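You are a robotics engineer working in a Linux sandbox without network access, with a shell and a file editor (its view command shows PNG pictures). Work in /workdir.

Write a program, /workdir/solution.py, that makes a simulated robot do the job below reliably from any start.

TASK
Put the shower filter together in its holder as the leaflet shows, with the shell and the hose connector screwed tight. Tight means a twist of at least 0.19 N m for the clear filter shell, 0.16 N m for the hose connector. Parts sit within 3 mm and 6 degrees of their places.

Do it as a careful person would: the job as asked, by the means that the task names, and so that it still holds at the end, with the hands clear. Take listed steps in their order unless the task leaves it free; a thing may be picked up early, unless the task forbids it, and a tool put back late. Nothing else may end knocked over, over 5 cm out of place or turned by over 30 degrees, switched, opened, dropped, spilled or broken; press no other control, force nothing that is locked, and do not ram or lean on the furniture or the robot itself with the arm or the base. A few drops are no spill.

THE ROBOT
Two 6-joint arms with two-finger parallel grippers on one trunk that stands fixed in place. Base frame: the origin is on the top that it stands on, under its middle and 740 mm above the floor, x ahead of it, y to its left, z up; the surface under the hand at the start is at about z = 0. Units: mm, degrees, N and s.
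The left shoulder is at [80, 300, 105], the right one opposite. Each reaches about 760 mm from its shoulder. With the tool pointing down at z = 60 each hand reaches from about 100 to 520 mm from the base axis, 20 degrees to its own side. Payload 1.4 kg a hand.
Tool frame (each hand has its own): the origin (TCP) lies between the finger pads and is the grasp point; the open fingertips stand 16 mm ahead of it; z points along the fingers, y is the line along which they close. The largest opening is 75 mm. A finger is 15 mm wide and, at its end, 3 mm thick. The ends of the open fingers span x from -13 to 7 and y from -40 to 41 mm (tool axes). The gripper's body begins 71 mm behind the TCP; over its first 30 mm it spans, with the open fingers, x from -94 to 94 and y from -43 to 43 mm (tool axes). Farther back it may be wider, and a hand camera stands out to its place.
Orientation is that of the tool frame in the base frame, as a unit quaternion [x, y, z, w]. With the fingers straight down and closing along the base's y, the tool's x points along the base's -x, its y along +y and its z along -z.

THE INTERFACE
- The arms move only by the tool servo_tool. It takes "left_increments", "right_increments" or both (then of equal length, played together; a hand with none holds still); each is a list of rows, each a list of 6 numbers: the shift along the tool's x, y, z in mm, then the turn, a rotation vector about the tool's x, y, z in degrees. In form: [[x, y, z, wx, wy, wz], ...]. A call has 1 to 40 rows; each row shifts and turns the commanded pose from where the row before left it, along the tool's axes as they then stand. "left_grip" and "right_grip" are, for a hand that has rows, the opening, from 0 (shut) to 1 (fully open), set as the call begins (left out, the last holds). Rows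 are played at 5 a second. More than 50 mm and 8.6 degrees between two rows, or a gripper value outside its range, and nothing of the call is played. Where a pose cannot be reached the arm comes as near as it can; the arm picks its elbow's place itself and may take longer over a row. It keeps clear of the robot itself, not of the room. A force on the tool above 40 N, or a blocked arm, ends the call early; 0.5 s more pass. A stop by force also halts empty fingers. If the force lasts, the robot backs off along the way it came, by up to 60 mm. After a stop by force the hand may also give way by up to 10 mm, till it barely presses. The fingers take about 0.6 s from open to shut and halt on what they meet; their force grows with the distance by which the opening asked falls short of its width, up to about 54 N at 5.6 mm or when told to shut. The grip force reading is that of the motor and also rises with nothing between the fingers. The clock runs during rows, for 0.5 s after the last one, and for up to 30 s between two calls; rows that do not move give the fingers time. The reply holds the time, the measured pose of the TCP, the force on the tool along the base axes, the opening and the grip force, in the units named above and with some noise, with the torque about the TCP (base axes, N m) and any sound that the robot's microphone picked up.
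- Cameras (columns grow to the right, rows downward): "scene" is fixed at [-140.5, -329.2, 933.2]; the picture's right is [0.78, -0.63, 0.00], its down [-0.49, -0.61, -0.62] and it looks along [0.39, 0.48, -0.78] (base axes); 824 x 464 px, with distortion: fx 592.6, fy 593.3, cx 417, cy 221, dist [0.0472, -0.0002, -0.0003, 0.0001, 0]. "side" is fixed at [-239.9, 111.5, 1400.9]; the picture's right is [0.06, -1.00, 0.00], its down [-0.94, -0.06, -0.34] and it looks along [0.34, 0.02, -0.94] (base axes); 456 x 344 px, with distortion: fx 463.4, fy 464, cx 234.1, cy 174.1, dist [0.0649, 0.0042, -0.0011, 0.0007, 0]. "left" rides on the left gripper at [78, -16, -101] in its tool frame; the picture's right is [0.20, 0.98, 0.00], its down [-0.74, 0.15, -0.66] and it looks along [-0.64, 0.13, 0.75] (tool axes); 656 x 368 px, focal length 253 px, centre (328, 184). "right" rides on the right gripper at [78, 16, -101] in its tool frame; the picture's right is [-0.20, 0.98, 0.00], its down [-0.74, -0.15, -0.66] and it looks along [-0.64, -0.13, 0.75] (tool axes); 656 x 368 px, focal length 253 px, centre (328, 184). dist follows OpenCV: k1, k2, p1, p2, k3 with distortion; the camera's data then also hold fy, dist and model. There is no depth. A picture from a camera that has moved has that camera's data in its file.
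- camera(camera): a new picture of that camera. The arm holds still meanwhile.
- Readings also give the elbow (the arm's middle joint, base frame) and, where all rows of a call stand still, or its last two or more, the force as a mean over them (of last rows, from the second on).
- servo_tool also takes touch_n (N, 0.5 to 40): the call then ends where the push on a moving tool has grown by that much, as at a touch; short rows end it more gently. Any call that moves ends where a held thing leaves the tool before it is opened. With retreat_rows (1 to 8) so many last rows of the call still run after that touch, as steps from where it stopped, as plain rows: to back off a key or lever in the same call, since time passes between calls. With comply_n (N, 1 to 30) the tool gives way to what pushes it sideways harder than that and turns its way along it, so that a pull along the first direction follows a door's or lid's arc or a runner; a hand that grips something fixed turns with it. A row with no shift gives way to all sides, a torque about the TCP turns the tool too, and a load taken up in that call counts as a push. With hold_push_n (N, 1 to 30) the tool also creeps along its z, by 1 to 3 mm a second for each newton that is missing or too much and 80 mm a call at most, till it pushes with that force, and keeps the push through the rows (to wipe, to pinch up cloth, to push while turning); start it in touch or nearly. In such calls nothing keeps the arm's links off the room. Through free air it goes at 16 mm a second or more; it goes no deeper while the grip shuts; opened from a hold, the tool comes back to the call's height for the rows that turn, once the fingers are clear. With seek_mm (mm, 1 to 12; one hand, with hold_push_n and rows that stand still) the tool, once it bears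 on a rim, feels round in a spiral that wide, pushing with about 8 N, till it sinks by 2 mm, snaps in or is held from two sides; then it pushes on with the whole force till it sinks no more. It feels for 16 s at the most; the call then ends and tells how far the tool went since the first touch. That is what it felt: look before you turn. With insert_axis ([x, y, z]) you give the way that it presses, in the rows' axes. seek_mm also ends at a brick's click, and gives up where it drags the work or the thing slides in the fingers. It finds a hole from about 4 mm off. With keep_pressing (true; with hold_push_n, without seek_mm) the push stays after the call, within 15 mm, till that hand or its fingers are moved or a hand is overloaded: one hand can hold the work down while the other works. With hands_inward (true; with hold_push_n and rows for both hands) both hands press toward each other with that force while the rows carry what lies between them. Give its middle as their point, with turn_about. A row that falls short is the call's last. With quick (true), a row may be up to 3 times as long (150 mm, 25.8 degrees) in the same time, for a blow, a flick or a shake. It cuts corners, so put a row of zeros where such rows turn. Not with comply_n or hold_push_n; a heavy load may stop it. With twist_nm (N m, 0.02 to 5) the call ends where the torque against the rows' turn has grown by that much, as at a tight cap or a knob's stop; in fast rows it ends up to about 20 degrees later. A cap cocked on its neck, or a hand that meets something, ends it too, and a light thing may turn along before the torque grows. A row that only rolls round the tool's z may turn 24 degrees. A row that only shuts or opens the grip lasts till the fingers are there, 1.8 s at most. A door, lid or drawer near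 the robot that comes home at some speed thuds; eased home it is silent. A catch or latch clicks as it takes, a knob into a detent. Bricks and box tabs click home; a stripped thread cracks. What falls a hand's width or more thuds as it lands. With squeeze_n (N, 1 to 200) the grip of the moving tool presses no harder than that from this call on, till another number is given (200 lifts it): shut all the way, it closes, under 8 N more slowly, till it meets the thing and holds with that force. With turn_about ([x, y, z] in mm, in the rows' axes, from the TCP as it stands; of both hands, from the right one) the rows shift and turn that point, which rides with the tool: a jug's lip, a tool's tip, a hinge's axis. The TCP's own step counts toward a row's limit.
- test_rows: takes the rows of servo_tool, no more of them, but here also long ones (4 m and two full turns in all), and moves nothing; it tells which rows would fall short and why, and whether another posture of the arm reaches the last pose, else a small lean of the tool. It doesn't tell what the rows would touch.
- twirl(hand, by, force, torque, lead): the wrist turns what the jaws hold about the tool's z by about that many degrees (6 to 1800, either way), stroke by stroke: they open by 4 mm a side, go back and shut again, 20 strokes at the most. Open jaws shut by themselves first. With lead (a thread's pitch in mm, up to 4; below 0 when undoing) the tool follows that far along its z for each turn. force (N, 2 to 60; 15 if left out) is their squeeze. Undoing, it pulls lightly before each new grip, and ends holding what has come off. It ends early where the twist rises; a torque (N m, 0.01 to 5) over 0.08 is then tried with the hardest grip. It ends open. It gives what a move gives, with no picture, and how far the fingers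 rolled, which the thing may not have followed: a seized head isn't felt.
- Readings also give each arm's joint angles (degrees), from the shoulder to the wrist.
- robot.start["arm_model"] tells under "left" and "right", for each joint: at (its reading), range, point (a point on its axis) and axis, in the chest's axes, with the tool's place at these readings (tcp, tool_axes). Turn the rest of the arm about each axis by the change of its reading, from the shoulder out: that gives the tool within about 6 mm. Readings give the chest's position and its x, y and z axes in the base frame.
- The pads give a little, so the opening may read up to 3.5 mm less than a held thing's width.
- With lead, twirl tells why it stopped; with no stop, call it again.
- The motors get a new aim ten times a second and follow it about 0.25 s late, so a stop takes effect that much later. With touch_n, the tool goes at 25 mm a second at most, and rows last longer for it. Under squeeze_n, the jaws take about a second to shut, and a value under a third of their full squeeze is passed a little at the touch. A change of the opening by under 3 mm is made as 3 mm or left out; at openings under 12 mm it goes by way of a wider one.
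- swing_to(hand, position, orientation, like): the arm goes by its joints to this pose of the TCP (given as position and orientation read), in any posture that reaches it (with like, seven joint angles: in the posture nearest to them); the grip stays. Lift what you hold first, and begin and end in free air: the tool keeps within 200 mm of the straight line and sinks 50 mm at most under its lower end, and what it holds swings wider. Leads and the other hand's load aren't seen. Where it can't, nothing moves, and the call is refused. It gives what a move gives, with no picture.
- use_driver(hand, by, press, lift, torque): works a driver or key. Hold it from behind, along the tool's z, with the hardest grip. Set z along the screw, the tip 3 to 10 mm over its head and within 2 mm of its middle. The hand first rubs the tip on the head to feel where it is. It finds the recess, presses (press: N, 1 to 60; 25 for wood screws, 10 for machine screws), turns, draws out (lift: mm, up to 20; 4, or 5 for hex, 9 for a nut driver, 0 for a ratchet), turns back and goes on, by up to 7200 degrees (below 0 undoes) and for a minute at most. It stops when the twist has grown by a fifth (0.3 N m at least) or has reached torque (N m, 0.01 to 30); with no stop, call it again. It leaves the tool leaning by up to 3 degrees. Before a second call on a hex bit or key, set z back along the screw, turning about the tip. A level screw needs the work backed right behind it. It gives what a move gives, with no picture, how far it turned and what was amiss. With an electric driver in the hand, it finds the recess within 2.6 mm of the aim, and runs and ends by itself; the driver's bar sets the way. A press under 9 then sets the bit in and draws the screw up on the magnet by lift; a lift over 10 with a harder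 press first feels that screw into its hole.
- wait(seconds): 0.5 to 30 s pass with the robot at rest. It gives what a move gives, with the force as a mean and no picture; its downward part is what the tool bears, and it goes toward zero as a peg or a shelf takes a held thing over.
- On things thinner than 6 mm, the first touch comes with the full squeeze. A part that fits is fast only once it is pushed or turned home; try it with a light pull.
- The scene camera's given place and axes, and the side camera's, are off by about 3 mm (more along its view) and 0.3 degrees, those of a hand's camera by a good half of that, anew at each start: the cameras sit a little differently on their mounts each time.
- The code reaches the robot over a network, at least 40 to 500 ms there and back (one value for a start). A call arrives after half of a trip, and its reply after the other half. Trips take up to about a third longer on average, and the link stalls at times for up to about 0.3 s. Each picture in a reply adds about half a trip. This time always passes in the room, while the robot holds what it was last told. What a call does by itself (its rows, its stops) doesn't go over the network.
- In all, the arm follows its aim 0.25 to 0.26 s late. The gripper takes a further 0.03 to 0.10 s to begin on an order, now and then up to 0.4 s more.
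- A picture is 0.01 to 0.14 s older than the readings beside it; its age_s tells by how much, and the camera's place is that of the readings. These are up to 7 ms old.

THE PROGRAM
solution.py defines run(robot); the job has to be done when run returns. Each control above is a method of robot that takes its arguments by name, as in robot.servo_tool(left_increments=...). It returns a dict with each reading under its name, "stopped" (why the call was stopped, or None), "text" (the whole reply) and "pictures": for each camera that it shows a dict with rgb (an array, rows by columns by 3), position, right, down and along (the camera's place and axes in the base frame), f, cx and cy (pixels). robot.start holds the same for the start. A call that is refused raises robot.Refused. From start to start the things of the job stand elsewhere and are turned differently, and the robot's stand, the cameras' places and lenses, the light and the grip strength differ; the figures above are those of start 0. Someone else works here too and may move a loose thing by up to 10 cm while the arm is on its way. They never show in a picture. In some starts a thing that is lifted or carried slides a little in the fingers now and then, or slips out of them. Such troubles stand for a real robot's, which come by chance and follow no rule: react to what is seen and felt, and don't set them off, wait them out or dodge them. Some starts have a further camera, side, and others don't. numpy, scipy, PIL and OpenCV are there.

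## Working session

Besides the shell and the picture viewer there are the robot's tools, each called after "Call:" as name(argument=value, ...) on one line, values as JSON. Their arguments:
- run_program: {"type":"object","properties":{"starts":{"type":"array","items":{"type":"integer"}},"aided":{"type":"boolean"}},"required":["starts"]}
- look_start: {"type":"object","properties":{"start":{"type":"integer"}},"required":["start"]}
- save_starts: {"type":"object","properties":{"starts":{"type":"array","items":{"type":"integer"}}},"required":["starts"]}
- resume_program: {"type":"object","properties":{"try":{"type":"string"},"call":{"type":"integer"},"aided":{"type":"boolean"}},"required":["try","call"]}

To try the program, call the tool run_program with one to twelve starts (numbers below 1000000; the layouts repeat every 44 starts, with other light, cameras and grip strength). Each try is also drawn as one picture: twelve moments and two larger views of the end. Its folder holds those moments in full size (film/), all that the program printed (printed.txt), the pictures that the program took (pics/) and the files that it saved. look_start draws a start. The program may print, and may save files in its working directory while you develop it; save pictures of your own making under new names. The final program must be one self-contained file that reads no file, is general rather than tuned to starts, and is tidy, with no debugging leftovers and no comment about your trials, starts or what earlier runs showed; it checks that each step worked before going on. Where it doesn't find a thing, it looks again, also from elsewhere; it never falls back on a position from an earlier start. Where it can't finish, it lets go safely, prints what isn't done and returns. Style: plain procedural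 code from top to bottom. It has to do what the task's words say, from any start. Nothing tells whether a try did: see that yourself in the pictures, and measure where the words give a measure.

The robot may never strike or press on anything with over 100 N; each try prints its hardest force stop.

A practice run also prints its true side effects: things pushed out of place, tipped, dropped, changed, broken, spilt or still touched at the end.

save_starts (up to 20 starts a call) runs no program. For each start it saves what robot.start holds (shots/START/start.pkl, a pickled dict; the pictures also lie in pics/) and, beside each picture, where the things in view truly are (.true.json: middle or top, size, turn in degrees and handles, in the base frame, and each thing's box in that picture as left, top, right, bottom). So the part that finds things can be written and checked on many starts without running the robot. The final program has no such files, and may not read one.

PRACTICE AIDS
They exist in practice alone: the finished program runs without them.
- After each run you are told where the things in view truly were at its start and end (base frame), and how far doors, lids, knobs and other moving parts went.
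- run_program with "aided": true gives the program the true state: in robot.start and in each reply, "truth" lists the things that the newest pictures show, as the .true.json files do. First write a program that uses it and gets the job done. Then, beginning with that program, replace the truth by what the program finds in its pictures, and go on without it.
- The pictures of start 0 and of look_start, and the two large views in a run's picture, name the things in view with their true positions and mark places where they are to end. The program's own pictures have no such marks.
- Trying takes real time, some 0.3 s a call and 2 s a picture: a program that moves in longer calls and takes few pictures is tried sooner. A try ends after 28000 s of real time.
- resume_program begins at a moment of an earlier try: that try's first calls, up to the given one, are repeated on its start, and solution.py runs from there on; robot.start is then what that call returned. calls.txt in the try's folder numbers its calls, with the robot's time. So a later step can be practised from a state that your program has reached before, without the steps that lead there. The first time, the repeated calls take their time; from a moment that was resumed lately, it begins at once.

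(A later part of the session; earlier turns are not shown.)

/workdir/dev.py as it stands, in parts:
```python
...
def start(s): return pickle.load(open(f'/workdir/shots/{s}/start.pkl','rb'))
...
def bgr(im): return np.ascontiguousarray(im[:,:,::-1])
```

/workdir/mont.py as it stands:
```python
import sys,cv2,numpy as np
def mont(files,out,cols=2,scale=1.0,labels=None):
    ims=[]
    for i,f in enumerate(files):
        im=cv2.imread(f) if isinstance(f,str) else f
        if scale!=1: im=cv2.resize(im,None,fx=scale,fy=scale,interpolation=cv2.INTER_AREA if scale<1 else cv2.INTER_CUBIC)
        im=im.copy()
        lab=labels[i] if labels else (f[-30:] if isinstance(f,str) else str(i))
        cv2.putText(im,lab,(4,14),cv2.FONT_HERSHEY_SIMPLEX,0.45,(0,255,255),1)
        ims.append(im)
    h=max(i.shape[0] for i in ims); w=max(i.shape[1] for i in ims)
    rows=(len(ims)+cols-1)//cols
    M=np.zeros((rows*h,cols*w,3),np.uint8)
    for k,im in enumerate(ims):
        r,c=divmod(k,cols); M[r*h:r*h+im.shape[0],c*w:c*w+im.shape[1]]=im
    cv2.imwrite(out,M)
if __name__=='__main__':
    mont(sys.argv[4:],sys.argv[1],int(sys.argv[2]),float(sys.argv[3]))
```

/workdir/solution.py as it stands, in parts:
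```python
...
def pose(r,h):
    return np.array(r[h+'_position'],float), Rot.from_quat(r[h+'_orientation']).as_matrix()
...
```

View /workdir/v/a.png

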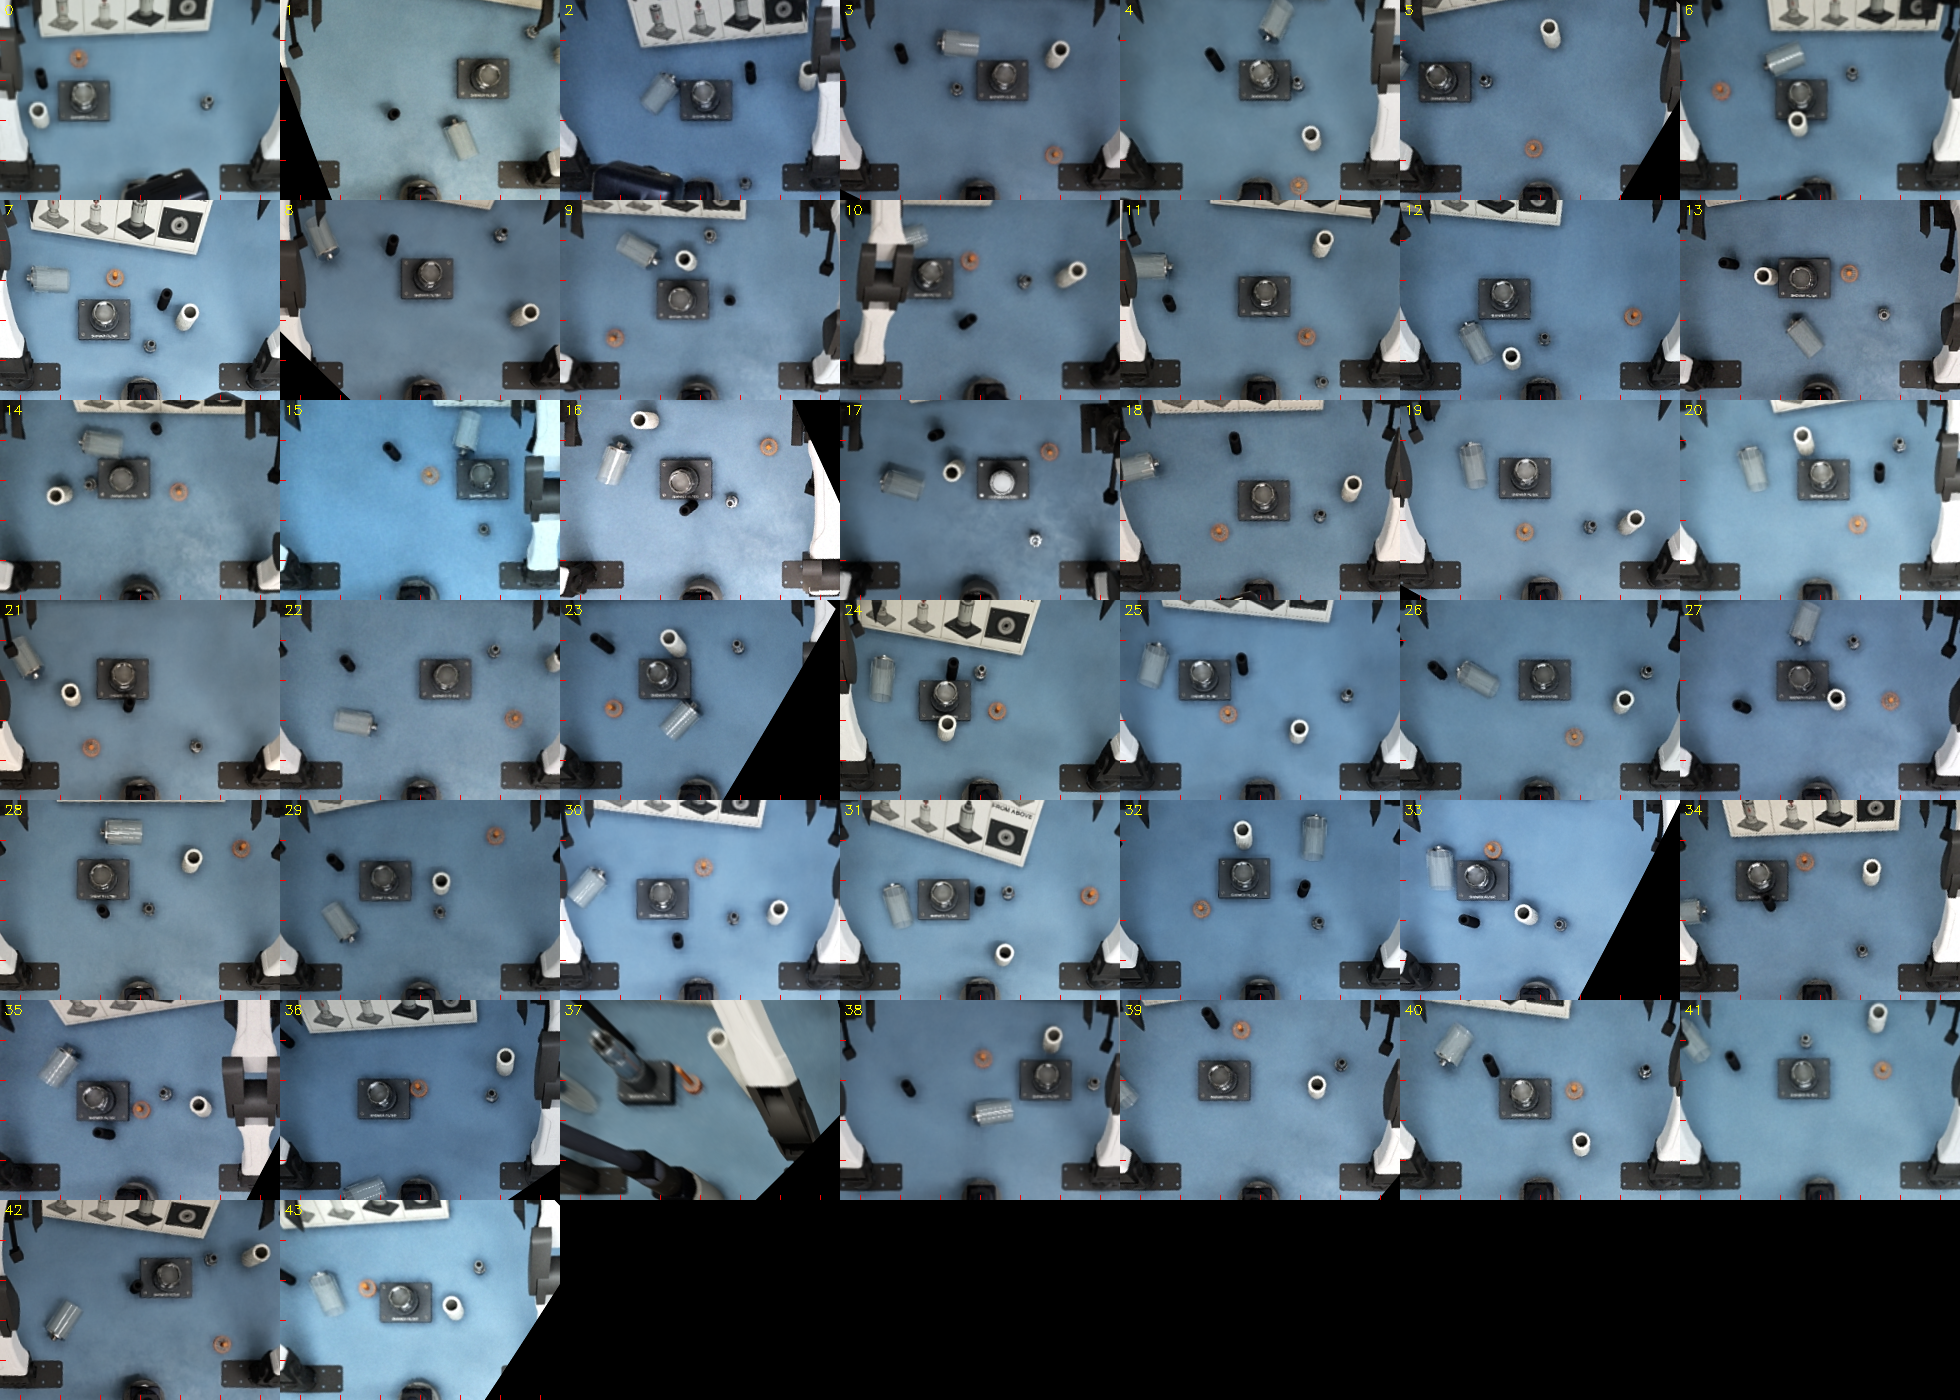

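```bash
mkdir -p /workdir/src; cd /workdir; cat > src/kin.py <<'E'
import numpy as np
import cv2
from scipy.spatial.transform import Rotation

SIDE = {"left": 1.0, "right": -1.0}
UP = np.array([0.0, 0.0, 1.0])
DOWNWARD = np.diag([-1.0, 1.0, -1.0])
UPPER_ARM, FOREARM, WRIST_DROP = 264.0, np.array([245.0, 0.0, 60.0]), 74.0
WRIST_TO_TCP = np.array([44.0, 0.0, 166.3])
LOW = np.array([-148.0, -88.0, -88.0, -178.0, -88.0, -118.0])
HIGH = np.array([148.0, 118.0, 85.0, -2.0, 88.0, 118.0])


def turn(axis, degrees):
    """Rotation matrices about the base axis 0, 1 or 2."""
    angle = np.radians(np.asarray(degrees, float))
    i, j = (axis + 1) % 3, (axis + 2) % 3
    m = np.zeros(angle.shape + (3, 3))
    m[..., axis, axis] = 1.0
    m[..., i, i] = m[..., j, j] = np.cos(angle)
    m[..., j, i] = np.sin(angle)
    m[..., i, j] = -np.sin(angle)
    return m


def frame(place, axes=np.eye(3)):
    place, axes = np.asarray(place, float), np.asarray(axes, float)
    m = np.zeros(np.broadcast_shapes(place.shape[:-1], axes.shape[:-2]) + (4, 4))
    m[..., :3, :3], m[..., :3, 3], m[..., 3, 3] = axes, place, 1.0
    return m


def arm_points(hand, q):
    """Shoulder, elbow, wrist and the tool's pose for joint angles q (one set or many)."""
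    q = np.asarray(q, float)
    swing = turn(2, q[..., 0])
    shoulder = np.array([60.0, 300.0 * SIDE[hand], 105.0]) + 20.0 * swing[..., 0]
    elbow = shoulder + UPPER_ARM * (swing @ turn(1, q[..., 1]))[..., 2]
    wrist = elbow + swing @ turn(1, q[..., 1] + q[..., 2]) @ FOREARM
    pitch = swing @ turn(1, q[..., 1] + q[..., 2] + q[..., 3])
    axes = pitch @ turn(0, q[..., 4]) @ turn(2, q[..., 5]) @ DOWNWARD
    return shoulder, elbow, wrist, frame(wrist - WRIST_DROP * pitch[..., 2] + axes @ WRIST_TO_TCP, axes)


def tool_pose(hand, q):
    return arm_points(hand, q)[3]


def joints_for(hand, pose):
    """Joint angles for tool poses; nan where the arm is too short."""
    axes = pose[..., :3, :3]
    centre = pose[..., :3, 3] - axes @ WRIST_TO_TCP - [60.0, 300.0 * SIDE[hand], 105.0]
    swing = np.degrees(np.arctan2(centre[..., 1], centre[..., 0]))
    m = turn(2, -swing) @ axes @ DOWNWARD
    pitch = np.arctan2(m[..., 0, 2], m[..., 2, 2])
    lean = np.degrees(np.arcsin(np.clip(-m[..., 1, 2], -1, 1)))
    roll = np.degrees(np.arctan2(m[..., 1, 0], m[..., 1, 1]))
    out = np.hypot(centre[..., 0], centre[..., 1]) - 20.0 + WRIST_DROP * np.sin(pitch)
    up = centre[..., 2] + WRIST_DROP * np.cos(pitch)
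    fore = np.linalg.norm(FOREARM)
    cosine = (out ** 2 + up ** 2 - UPPER_ARM ** 2 - fore ** 2) / (2 * UPPER_ARM * fore)
    bend = np.arccos(np.where(np.abs(cosine) < 1, cosine, np.nan))
    shoulder = np.degrees(np.arctan2(out, up) - np.arctan2(fore * np.sin(bend), UPPER_ARM + fore * np.cos(bend)))
    elbow = np.degrees(bend - np.arctan2(FOREARM[0], FOREARM[2]))
    return np.stack([swing, shoulder, elbow, np.degrees(pitch) - shoulder - elbow, lean, roll], -1)


def joint_room(q):
    """Degrees left to the nearest joint stop; negative beyond it."""
    return np.nan_to_num(np.minimum(q - LOW, HIGH - q).min(-1), nan=-99.0)


def read_pose(reply, hand):
    return frame(reply[hand + "_position"], Rotation.from_quat(reply[hand + "_orientation"]).as_matrix())


def rows_between(poses):
    rows = []
    for a, b in zip(poses[:-1], poses[1:]):
        step = np.linalg.inv(a) @ b
        rows.append(step[:3, 3].tolist() + Rotation.from_matrix(step[:3, :3]).as_rotvec(degrees=True).tolist())
    return rows
E
cat > src/exp2.py <<'E'
import pickle
def run(robot):
    r=robot.start
    T={t['name']:t for t in r['truth']}
    HOLD={(359,153):(245,140),(216,-373):(250,-15),(308,63):(205,90),(295,-396):(303,-20),(152,-116):(255,-10),(315,-73):(305,40)}
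    H=np.array(HOLD[tuple(int(v) for v in T['filter strainer']['centre'][:2])],float)
    aim={h:read_pose(r,h) for h in SIDE}
    log=[]
    def go(h,pose,pic=True):
        nonlocal r
        q0=joints_for(h,aim[h]); q1=joints_for(h,pose)
        n=int(max(1,np.ceil(np.linalg.norm(pose[:3,3]-aim[h][:3,3])/25),np.ceil(np.abs(q1-q0).sum()/8)))
        qs=q0+(q1-q0)*np.linspace(0,1,n+1)[:,None]
        rows=rows_between(tool_pose(h,qs))+[[0]*6]*2
        for i in range(0,len(rows),40):
            r=robot.servo_tool(**{h+'_increments':rows[i:i+40]})
        aim[h]=pose
        q=joints_for(h,read_pose(r,h))
        print(h,np.round(q1,1),'dq',np.round(q1-q0,0),'lead',np.round(q1-q,2),r['stopped'],r[h+'_mean force'],r[h+'_ft_torque'])
        e=dict(hand=h,q0=q0,q1=q1,reply={k:v for k,v in r.items() if k!='pictures'})
        if pic:
            c=robot.camera(camera=h); e['pic']=c['pictures'][h]; e['truth']=c['truth']
        log.append(e)
    rng=np.random.default_rng(int(H[1])+1000)
    park={h:tool_pose(h,[35*SIDE[h],-15,10,-15,0,0]) for h in SIDE}
    for h in SIDE:
        go(h,tool_pose(h,[0,5,-10,-15,0,0]),False)
        go(h,park[h],False)
    for c in ('scene','side'):
        log.append(dict(cam=c,pic=robot.camera(camera=c)['pictures'][c]))
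    for h in SIDE:
        n=0
        cam=np.array([78,-16*SIDE[h],-101,1.]);al=np.array([-.64,.13*SIDE[h],.75]);dn=np.array([-.74,.15*SIDE[h],-.66])
        for it in range(200000):
            q=rng.uniform([-80,-25,-50,-50,-35,-110],[80,45,40,-5,35,110])
            P=tool_pose(h,q)
            if not(115<P[2,3]<230) or P[0,3]>H[0]+60 or P[0,3]<150: continue
            c=P@cam; d=np.append(H,30)-c[:3]
            if np.linalg.norm(d)>330 or c[2]<130: continue
            z=d@(P[:3,:3]@al); y=d@(P[:3,:3]@dn)/z; x=d@(P[:3,:3]@np.cross(dn,al))/z
            if z<0 or not(-.5<y<-.25) or abs(x)>.7: continue
            q0=joints_for(h,aim[h]); mid=tool_pose(h,q0+(q-q0)*np.linspace(0,1,10)[:,None])
            if mid[:,2,3].min()<110 or (mid[3:,0,3].max()>H[0]+70): continue
            go(h,P); n+=1
            if n==12: break
        go(h,park[h],False)
    pickle.dump(log,open('log.pkl','wb'))
E
cat src/kin.py src/exp2.py > solution.py
python3 - <<'E'
from dev import *
exec(open('src/kin.py').read())
for s in range(3):
  d=start(s)
  for h in SIDE:
    q=joints_for(h,read_pose(d,h)); print(q,d['arm_model'][h]['at'],np.abs(tool_pose(h,q)-read_pose(d,h)).max())
for h in SIDE: print(tool_pose(h,[35*SIDE[h],-15,10,-15,0,0])[:3,3],tool_pose(h,[0,5,-10,-15,0,0])[:3,3])
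E
```

```text
[ -0.64  25.01 -13.23 -11.34  -0.81   0.98] [0.65, 25.04, 0.0, 76.74, 78.67, 89.18, 0.96] 1.1368683772161603e-13
[  0.62  25.88 -16.27  -8.59   0.59  -0.96] [0.63, 25.85, 0.0, 73.78, 81.35, 89.36, 0.91] 7.105427357601002e-14
[ -0.59  25.21 -13.43 -11.33  -0.92   0.93] [0.63, 25.25, 0.0, 76.56, 78.72, 89.13, 0.93] 1.4210854715202004e-14
[  0.58  25.68 -16.09  -8.46   0.82  -1.03] [0.6, 25.74, 0.0, 73.84, 81.62, 89.19, 1.07] 5.684341886080802e-14
[ -0.49  25.1  -14.17 -10.48  -0.69   0.94] [0.5, 25.14, 0.0, 75.79, 79.55, 89.28, 0.92] 5.684341886080802e-14
[  0.46  25.37 -16.46  -8.57   0.69  -1.03] [0.47, 25.31, 0.0, 73.68, 81.31, 89.3, 1.05] 1.1368683772161603e-13
[249.51 432.7  200.27] [382.69 300.   208.26]
[ 249.51 -432.7   200.27] [ 382.69 -300.    208.26]
```

Call:
run_program(starts=[0,2,8,13], aided=true)

```text
start 0: the program ran to its end; ended at 164 s after 57 calls; force stops 0; side effects: none; picture: runs/005_start0/film.png
truly, at the start (base frame, mm): filter strainer middle [359.0, 153.0, 14.0], turned -155.0 degrees; carbon core middle [296.0, 243.0, 38.0], turned 176.0 degrees; pleated sleeve middle [206.0, 249.0, 38.0], turned -72.0 degrees; clear filter shell middle [288.0, 506.0, 29.0], turned -24.0 degrees; hose connector middle [245.0, -168.0, 18.0], turned -60.0 degrees; leaflet middle [518.0, 42.0, 133.0], turned -88.0 degrees
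truly, at the end (base frame, mm): filter strainer middle [359.0, 153.0, 14.0], turned -155.0 degrees; carbon core middle [296.0, 243.0, 38.0], turned 176.0 degrees; pleated sleeve middle [206.0, 249.0, 38.0], turned -72.0 degrees; clear filter shell middle [288.0, 506.0, 29.0], turned -24.0 degrees; hose connector middle [245.0, -168.0, 18.0], turned -60.0 degrees
35.1 -14.8   8.9  -9.4  -0.2  91.9] dq [-38.  -9.  -7.   3.  34.  53.] lead [-0.53 -0.36 -1.53  1.04  0.93  0.78] None [0.39, 0.41, -1.26] [-0.01, -0.05, -0.03]
left [ 35. -15.  10. -15.   0.   0.] dq [ 70.  -0.   1.  -6.   0. -92.] lead [ 0.63 -0.32 -0.06 -1.2  -0.5  -1.06] None [0.6, -0.47, -0.24] [0.0, 0.04, -0.01]
right [ 51.8 -10.8  32.4 -40.1  24.1 -91.5] dq [ 87.   4.  22. -25.  24. -92.] lead [ 0.51  0.65  0.97 -1.16  1.01 -0.88] None [0.4, -0.58, 1.02] [-0.04, 0.01, 0.04]
right [ 65.    1.9  12.4 -49.4 -15.2  -3. ] dq [ 13.  13. -20.  -9. -39.  88.] lead [ 0.53  0.83 -1.24 -0.72 -0.56  0.81] None [-0.22, -1.95, -0.85] [-0.02, 0.02, 0.01]
right [ 43.5  28.2 -23.  -11.4  26.2 -43.7] dq [-22.  26. -35.  38.  41. -41.] lead [-0.56  1.52 -1.54  1.17  1.02 -0.74] None [-2.55, -1.8, -1.04] [-0.02, -0.08, 0.03]
right [ 64.2  37.9 -37.9 -10.4  19.8  80.8] dq [ 21.  10. -15.   1.  -6. 125.] lead [ 0.45  1.63 -1.67  1.   -0.46  1.03] None [-1.63, -2.9, -1.21] [0.05, 0.03, -0.03]
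right [ 50.4  10.3  -1.6 -28.8  26.1  -8. ] dq [-14. -28.  36. -18.   6. -89.] lead [-0.41 -1.17  0.49 -0.71  0.86 -1.17] None [1.59, 2.02, 1.46] [-0.03, -0.02, 0.01]
right [ 71.   23.  -15.3 -34.  -14.1 -60.7] dq [ 21.  13. -14.  -5. -40. -53.] lead [ 0.5   1.23 -1.16 -0.85 -0.68 -0.91] None [-0.74, -2.63, -1.31] [-0.04, 0.03, 0.03]
right [ 51.   28.8 -31.2 -18.6  16.9 -88.4] dq [-20.   6. -16.  15.  31. -28.] lead [-0.21  1.6  -1.63  1.16  0.82 -1.03] None [-2.5, -1.81, -1.59] [-0.01, -0.03, 0.02]
right [ 43.4  28.6 -18.7 -10.8  18.2 -37.6] dq [-8. -0. 12.  8.  1. 51.] lead [-0.3   0.84  1.03  0.56  0.72  0.66] None [0.19, 0.38, 0.07] [-0.01, 0.0, -0.01]
right [ 76.5  24.5 -15.4 -34.5 -17.4  72.8] dq [ 33.  -4.   3. -24. -36. 110.] lead [ 0.43 -1.11 -0.3  -0.31 -0.91  0.48] None [0.73, 3.18, 0.95] [-0.06, 0.04, 0.0]
right [ 54.6   6.5  -3.4 -29.4  11.1 -83.7] dq [ -22.  -18.   12.    5.   29. -157.] lead [-0.33 -1.11  0.46  1.16  0.64 -1.18] None [0.96, 1.9, 0.95] [0.0, -0.09, 0.02]
right [ 51.5   0.3  12.1 -27.1  30.4  97.6] dq [ -3.  -6.  15.   2.  19. 181.] lead [-0.4  -1.16  0.44  0.99  0.87  0.42] None [0.47, 1.51, 0.38] [0.01, -0.04, -0.05]
right [  41.8   23.5  -19.1   -6.6   31.3 -105.8] dq [ -10.   23.  -31.   20.    1. -203.] lead [-0.41  1.49 -1.91  1.21  0.91 -1.01] None [-2.48, -1.49, -1.69] [0.0, -0.05, -0.02]
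right [-35. -15.  10. -15.  -0.  -0.] dq [-77. -38.  29.  -8. -31. 106.] lead [-0.26 -1.31  1.08 -0.71 -0.69  0.55] None [1.56, -0.4, 1.35] [0.06, -0.01, 0.01]

start 2: the program ran to its end; ended at 151 s after 57 calls; force stops 0; side effects: none; picture: runs/005_start2/film.png
truly, at the start (base frame, mm): filter strainer middle [216.0, -373.0, 14.0], turned 1.0 degrees; carbon core middle [306.0, -123.0, 38.0], turned -140.0 degrees; pleated sleeve middle [298.0, -263.0, 38.0], turned 92.0 degrees; clear filter shell middle [263.0, 100.0, 29.0], turned 141.0 degrees; hose connector middle [43.0, -108.0, 18.0], turned -85.0 degrees; leaflet middle [500.0, -48.0, 133.0], turned -85.0 degrees
truly, at the end (base frame, mm): filter strainer middle [216.0, -373.0, 14.0], turned 1.0 degrees; carbon core middle [306.0, -123.0, 38.0], turned -140.0 degrees; pleated sleeve middle [298.0, -263.0, 38.0], turned 92.0 degrees; clear filter shell middle [263.0, 100.0, 29.0], turned 141.0 degrees; hose connector middle [43.0, -108.0, 18.0], turned -85.0 degrees
 1.9  19.8 -19.  -32.5 107.2] dq [ 42.  -7.  19.  -9. -64.  66.] lead [ 0.26 -1.04  0.57 -0.57 -1.06  0.75] None [2.0, -0.96, 0.32] [0.06, 0.03, -0.03]
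left [ 35. -15.  10. -15.   0.   0.] dq [  72.  -17.  -10.    4.   32. -107.] lead [-0.24 -0.47 -1.48  0.74  0.87 -0.19] None [0.29, -0.19, -0.96] [0.01, -0.07, 0.02]
right [  24.9  -11.8   32.3  -27.    29.8 -105.8] dq [  60.    3.   22.  -12.   30. -106.] lead [ 0.49  0.7   0.56 -0.77  1.   -0.69] None [-0.04, -0.12, 1.01] [-0.06, 0.0, 0.01]
right [ 79.7  14.7  -2.9  -6.8 -14.4  44.3] dq [ 55.  27. -35.  20. -44. 150.] lead [ 0.29  0.88 -1.09  0.86 -0.8   0.98] None [-0.35, -2.74, -1.53] [0.07, 0.05, -0.04]
right [ 43.7 -11.2   8.1 -15.1 -12.6   6.5] dq [-36. -26.  11.  -8.   2. -38.] lead [-0.43 -0.74  0.56 -0.86  0.68 -0.84] None [0.85, 1.1, 1.54] [-0.04, 0.01, 0.02]
right [ 39.2 -12.8  23.2 -29.3  17.7 -65.8] dq [ -4.  -2.  15. -14.  30. -72.] lead [-0.45 -0.86  0.64 -0.86  0.98 -0.84] None [1.38, 0.93, 1.03] [-0.03, 0.01, 0.02]
right [ 20.5 -23.2  38.8 -47.2  34.6 -66.7] dq [-19. -10.  16. -18.  17.  -1.] lead [-0.64 -0.77  0.93 -1.14  1.4  -0.7 ] None [1.21, 0.8, 1.07] [-0.07, 0.01, -0.02]
right [ 67.3 -24.5  20.4 -17.3  -6.6  58.7] dq [ 47.  -1. -18.  30. -41. 125.] lead [ 0.32 -0.52 -1.22  0.9  -0.62  0.91] None [0.46, 0.03, -1.68] [0.05, 0.0, -0.04]
right [ 49.3 -11.   18.8 -41.6  -0.3  56.5] dq [-18.  13.  -2. -24.   6.  -2.] lead [-0.51  0.57 -1.15 -1.25  0.73 -0.69] None [-0.89, -0.95, -1.12] [-0.06, 0.04, 0.02]
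right [ 59.9  -5.   22.2 -45.8  -5.2  59.9] dq [11.  6.  3. -4. -5.  3.] lead [ 0.31  0.43  0.8  -0.85 -0.66  0.9 ] None [0.34, -0.02, 0.89] [-0.03, 0.03, 0.01]
right [ 16.1 -21.4  31.5 -22.4  12.8  -5.8] dq [-44. -16.   9.  23.  18. -66.] lead [-0.6  -0.48  0.33  1.2   0.86 -0.69] None [1.27, 0.81, 0.81] [0.03, -0.06, 0.01]
right [ 61.2   0.2  15.2 -26.2  15.6  33. ] dq [ 45.  22. -16.  -4.   3.  39.] lead [ 0.33  0.73 -1.21 -0.6   0.68  0.88] None [-1.05, -1.98, -0.92] [-0.04, -0.02, -0.01]
right [ 73.5 -17.   28.  -28.5 -22.6 -83. ] dq [  12.  -17.   13.   -2.  -38. -116.] lead [ 0.   -1.12  0.88 -0.93 -0.41 -0.23] None [0.79, 1.44, 1.11] [-0.05, -0.02, 0.03]
right [ 24.8 -18.8  21.4 -29.1  33.8 -65.2] dq [-49.  -2.  -7.  -1.  56.  18.] lead [-0.37 -0.73 -1.   -0.52  0.99  0.6 ] None [-0.02, 0.17, -1.0] [-0.02, 0.06, -0.05]
right [-35. -15.  10. -15.  -0.  -0.] dq [-60.   4. -11.  14. -34.  65.] lead [-0.2   0.52 -1.19  0.87 -0.55  0.66] None [-0.9, 1.14, -1.91] [0.01, -0.07, -0.02]

start 8: the program ran to its end; ended at 158 s after 56 calls; force stops 0; side effects: none; picture: runs/005_start8/film.png
truly, at the start (base frame, mm): filter strainer middle [295.0, -396.0, 14.0], turned -29.0 degrees; carbon core middle [374.0, 81.0, 38.0], turned 138.0 degrees; pleated sleeve middle [204.0, -239.0, 38.0], turned -4.0 degrees; clear filter shell middle [389.0, 248.0, 29.0], turned 23.0 degrees; hose connector middle [408.0, -192.0, 18.0], turned 169.0 degrees; leaflet middle [606.0, 23.0, 133.0], turned -100.0 degrees
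truly, at the end (base frame, mm): filter strainer middle [295.0, -396.0, 14.0], turned -29.0 degrees; carbon core middle [374.0, 81.0, 38.0], turned 138.0 degrees; pleated sleeve middle [204.0, -239.0, 38.0], turned -4.0 degrees; clear filter shell middle [389.0, 248.0, 29.0], turned 23.0 degrees; hose connector middle [408.0, -192.0, 18.0], turned 169.0 degrees
.6  17.5 -12.7 -15.5  -6.    7.2] dq [ -7.  26. -32.  10.  25. 107.] lead [-0.31  0.84 -0.99  1.06  0.77  0.56] None [-1.65, 1.5, -1.93] [-0.03, 0.01, -0.05]
left [ 35. -15.  10. -15.   0.   0.] dq [ 73. -32.  23.   1.   6.  -7.] lead [ 0.61 -0.5   1.11  0.44  0.45 -0.87] None [0.95, 0.5, 1.41] [0.01, -0.05, -0.02]
right [ 75.7  -1.7  20.3 -29.7 -32.5  72.5] dq [111.  13.  10. -15. -33.  72.] lead [ 0.29  0.9   0.34 -0.66 -1.08  0.85] None [-0.05, -0.05, 1.04] [0.0, 0.03, -0.04]
right [ 10.9   7.5   4.5 -22.4  20.8  25.4] dq [-65.   9. -16.   7.  53. -47.] lead [-0.31  0.81 -0.97  0.6   0.83 -1.12] None [-2.03, -0.03, -1.24] [-0.05, -0.07, 0.0]
right [ 53.2  17.   -9.8 -11.9 -16.2 -53.6] dq [ 42.   9. -14.  11. -37. -79.] lead [ 0.35  1.18 -1.28  1.04 -0.93 -0.87] None [-1.26, -2.24, -1.7] [0.02, 0.02, 0.02]
right [ 14.8 -18.4  36.4 -35.3  34.7 -78.3] dq [-38. -35.  46. -23.  51. -25.] lead [-0.15 -0.84  1.28 -1.62  1.42 -1.16] None [1.3, 0.06, 1.15] [-0.07, 0.01, 0.02]
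right [ 38.3  -0.5  16.5 -19.5  -5.8 -44.8] dq [ 24.  18. -20.  16. -41.  34.] lead [ 0.55  0.65 -0.83  0.49 -0.89  0.48] None [-1.34, -1.3, -1.03] [0.07, -0.04, -0.03]
right [ 51.    6.6  -5.2 -31.6  -1.8  89. ] dq [ 13.   7. -22. -12.   4. 134.] lead [ 0.39  0.78 -0.81 -1.35  0.62  1.  ] None [-1.06, -1.82, -1.35] [0.0, 0.03, -0.05]
right [ 49.1   8.8 -16.5  -8.9   2.   81.7] dq [ -2.   2. -11.  23.   4.  -7.] lead [-0.6   0.84 -0.95  0.82  0.92 -1.01] None [-1.69, -1.65, -1.96] [-0.01, -0.05, 0.0]
right [ 47.8  -0.3   1.2 -35.   -1.4 -86.9] dq [  -1.   -9.   18.  -26.   -3. -169.] lead [-0.49 -1.08  0.84 -1.12 -0.54 -1.05] None [0.92, 1.55, 1.49] [-0.01, 0.01, 0.03]
right [  39.   -21.7   20.3  -15.4    9.3 -101. ] dq [ -9. -21.  19.  20.  11. -14.] lead [-0.29 -0.64  1.22  0.45  1.12 -1.08] None [0.52, 0.89, 1.34] [-0.03, -0.03, 0.03]
right [ 38.2 -21.7  28.5 -37.9   5.4  17.8] dq [ -1.   0.   8. -23.  -4. 119.] lead [-0.   -0.45  0.87 -1.35 -0.88  0.4 ] None [0.12, 1.02, 1.17] [-0.03, 0.07, -0.01]
right [ 68.  -13.4  22.6 -47.4 -27.2  70.3] dq [ 30.   8.  -6.  -9. -33.  53.] lead [ 0.33  0.72 -1.14 -1.28 -0.98  0.9 ] None [-0.05, -2.13, -1.45] [0.0, 0.04, -0.01]
right [ 46.   24.6 -19.5  -7.7  -7.  -11. ] dq [-22.  38. -42.  40.  20. -81.] lead [-0.37  0.92 -0.86  0.51  0.51 -0.98] None [-2.19, -2.16, -1.68] [0.04, -0.07, 0.04]
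right [-35. -15.  10. -15.  -0.  -0.] dq [-81. -40.  29.  -7.   7.  11.] lead [ 0.03 -1.13  1.41 -1.26  0.72  0.51] None [1.1, -0.38, 1.26] [0.02, 0.05, -0.01]

start 13: the program ran to its end; ended at 175 s after 56 calls; force stops 0; side effects: none; picture: runs/005_start13/film.png
truly, at the start (base frame, mm): filter strainer middle [315.0, -73.0, 14.0], turned -175.0 degrees; carbon core middle [337.0, 218.0, 38.0], turned -169.0 degrees; pleated sleeve middle [306.0, 126.0, 38.0], turned 47.0 degrees; clear filter shell middle [159.0, 37.0, 29.0], turned -140.0 degrees; hose connector middle [212.0, -160.0, 18.0], turned 175.0 degrees; leaflet middle [613.0, 93.0, 133.0], turned -80.0 degrees
truly, at the end (base frame, mm): filter strainer middle [315.0, -73.0, 14.0], turned -175.0 degrees; carbon core middle [337.0, 218.0, 38.0], turned -169.0 degrees; pleated sleeve middle [306.0, 126.0, 38.0], turned 47.0 degrees; clear filter shell middle [159.0, 37.0, 29.0], turned -140.0 degrees; hose connector middle [212.0, -160.0, 18.0], turned 175.0 degrees
8.4  15.1 -33.9  24.   99.1] dq [  7. -12.  16.   0.  14.  50.] lead [ 0.43 -1.02  0.8  -0.62  0.66  0.9 ] None [0.66, -1.73, 1.51] [0.02, 0.04, 0.0]
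left [ 35. -15.  10. -15.   0.   0.] dq [ 93.  -7.  -5.  19. -24. -99.] lead [ 0.84 -0.77 -1.41  1.08 -1.   -1.07] None [0.48, -0.8, -1.62] [0.06, 0.0, 0.0]
right [  78.9  -16.5   24.9  -29.7  -28.1 -107.6] dq [ 114.   -1.   15.  -15.  -28. -108.] lead [ 0.39 -0.79  0.77 -1.16 -0.81 -0.51] None [0.36, 1.34, 1.48] [-0.06, 0.03, 0.0]
right [ 31.    6.1   7.2 -29.1  20.8 -48.5] dq [-48.  23. -18.   1.  49.  59.] lead [-0.45  1.15 -1.42  1.03  1.14  0.69] None [-2.33, -0.3, -1.4] [0.0, -0.02, -0.01]
right [ 70.8 -13.4  23.9 -43.1 -24.   15. ] dq [ 40. -19.  17. -14. -45.  64.] lead [ 0.56 -1.07  0.99 -1.12 -0.89  0.8 ] None [0.83, 1.58, 1.33] [-0.04, 0.06, 0.0]
right [ 51.6 -19.3  27.  -49.9  16.3  -2.5] dq [-19.  -6.   3.  -7.  40. -17.] lead [-0.4  -0.92  0.95 -0.95  0.97 -0.94] None [0.67, 1.76, 1.66] [-0.04, -0.02, -0.03]
right [ 51.3  11.6  -3.5 -27.1  -5.2 -37.9] dq [ -0.  31. -30.  23. -21. -35.] lead [-0.08  1.11 -1.71  1.32 -0.36 -0.63] None [-1.55, -1.87, -1.66] [0.03, 0.01, 0.03]
right [ 54.5 -18.5  22.5 -19.9   0.2  98.2] dq [  3. -30.  26.   7.   5. 136.] lead [ 0.3  -0.55  0.48  1.16  0.68  0.79] None [0.96, 0.72, 1.16] [-0.03, -0.02, -0.03]
right [ 29.2  -2.5   9.2 -42.8  21.3 -84.7] dq [ -25.   16.  -13.  -23.   21. -183.] lead [-0.25  0.56 -1.56 -0.63  0.88 -0.71] None [-2.07, -0.66, -0.93] [-0.1, -0.03, -0.04]
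right [ 56.7  17.2 -16.7 -36.5  -5.9 -74.1] dq [ 27.  20. -26.   6. -27.  11.] lead [ 0.42  1.27 -1.72  1.15 -0.61  0.67] None [-1.61, -2.28, -1.79] [0.08, 0.01, 0.02]
right [ 44.4   0.8  -1.6 -19.8  31.6  15.4] dq [-12. -16.  15.  17.  37.  90.] lead [-0.38 -0.86  0.34  1.16  0.92  0.73] None [1.31, 1.59, 1.29] [-0.02, -0.04, -0.04]
right [ 28.6   8.4   9.4 -31.1  30.6 -18.7] dq [-16.   8.  11. -11.  -1. -34.] lead [-0.35  1.24 -0.22 -0.17 -0.31 -0.65] None [-0.21, 0.3, 0.78] [0.01, -0.03, 0.02]
right [  47.6   -1.5    7.1  -23.6    2.7 -109.7] dq [ 19. -10.  -2.   8. -28. -91.] lead [ 0.55 -0.69 -0.67  1.4  -0.33 -0.88] None [1.25, 0.59, 0.2] [0.03, -0.03, 0.02]
right [ 59.9  25.4 -37.4 -12.2   7.  -27.7] dq [ 12.  27. -44.  11.   4.  82.] lead [ 0.49  1.03 -1.07  1.09  0.86  0.79] None [-1.59, -2.64, -2.5] [0.01, -0.04, -0.06]
right [-35. -15.  10. -15.  -0.  -0.] dq [-95. -40.  47.  -3.  -7.  28.] lead [ 0.06 -0.32  0.37 -0.59 -0.66  0.38] None [0.93, -0.28, 1.44] [0.03, -0.02, -0.02]
```

```bash
cd /workdir; python3 - <<'E'
from dev import *
ims=[];labs=[]
for s in (2,8):
    L=pickle.load(open(f'runs/005_start{s}/log.pkl','rb'))
    for i,e in enumerate(L):
        if 'hand' in e and 'pic' in e and i%4==0:
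            ims.append(bgr(e['pic']['rgb'])); labs.append(f'{s} {i}')
mont(ims[:9],'v/a.png',3,1,labs)
E
```

```text
(no output)
```

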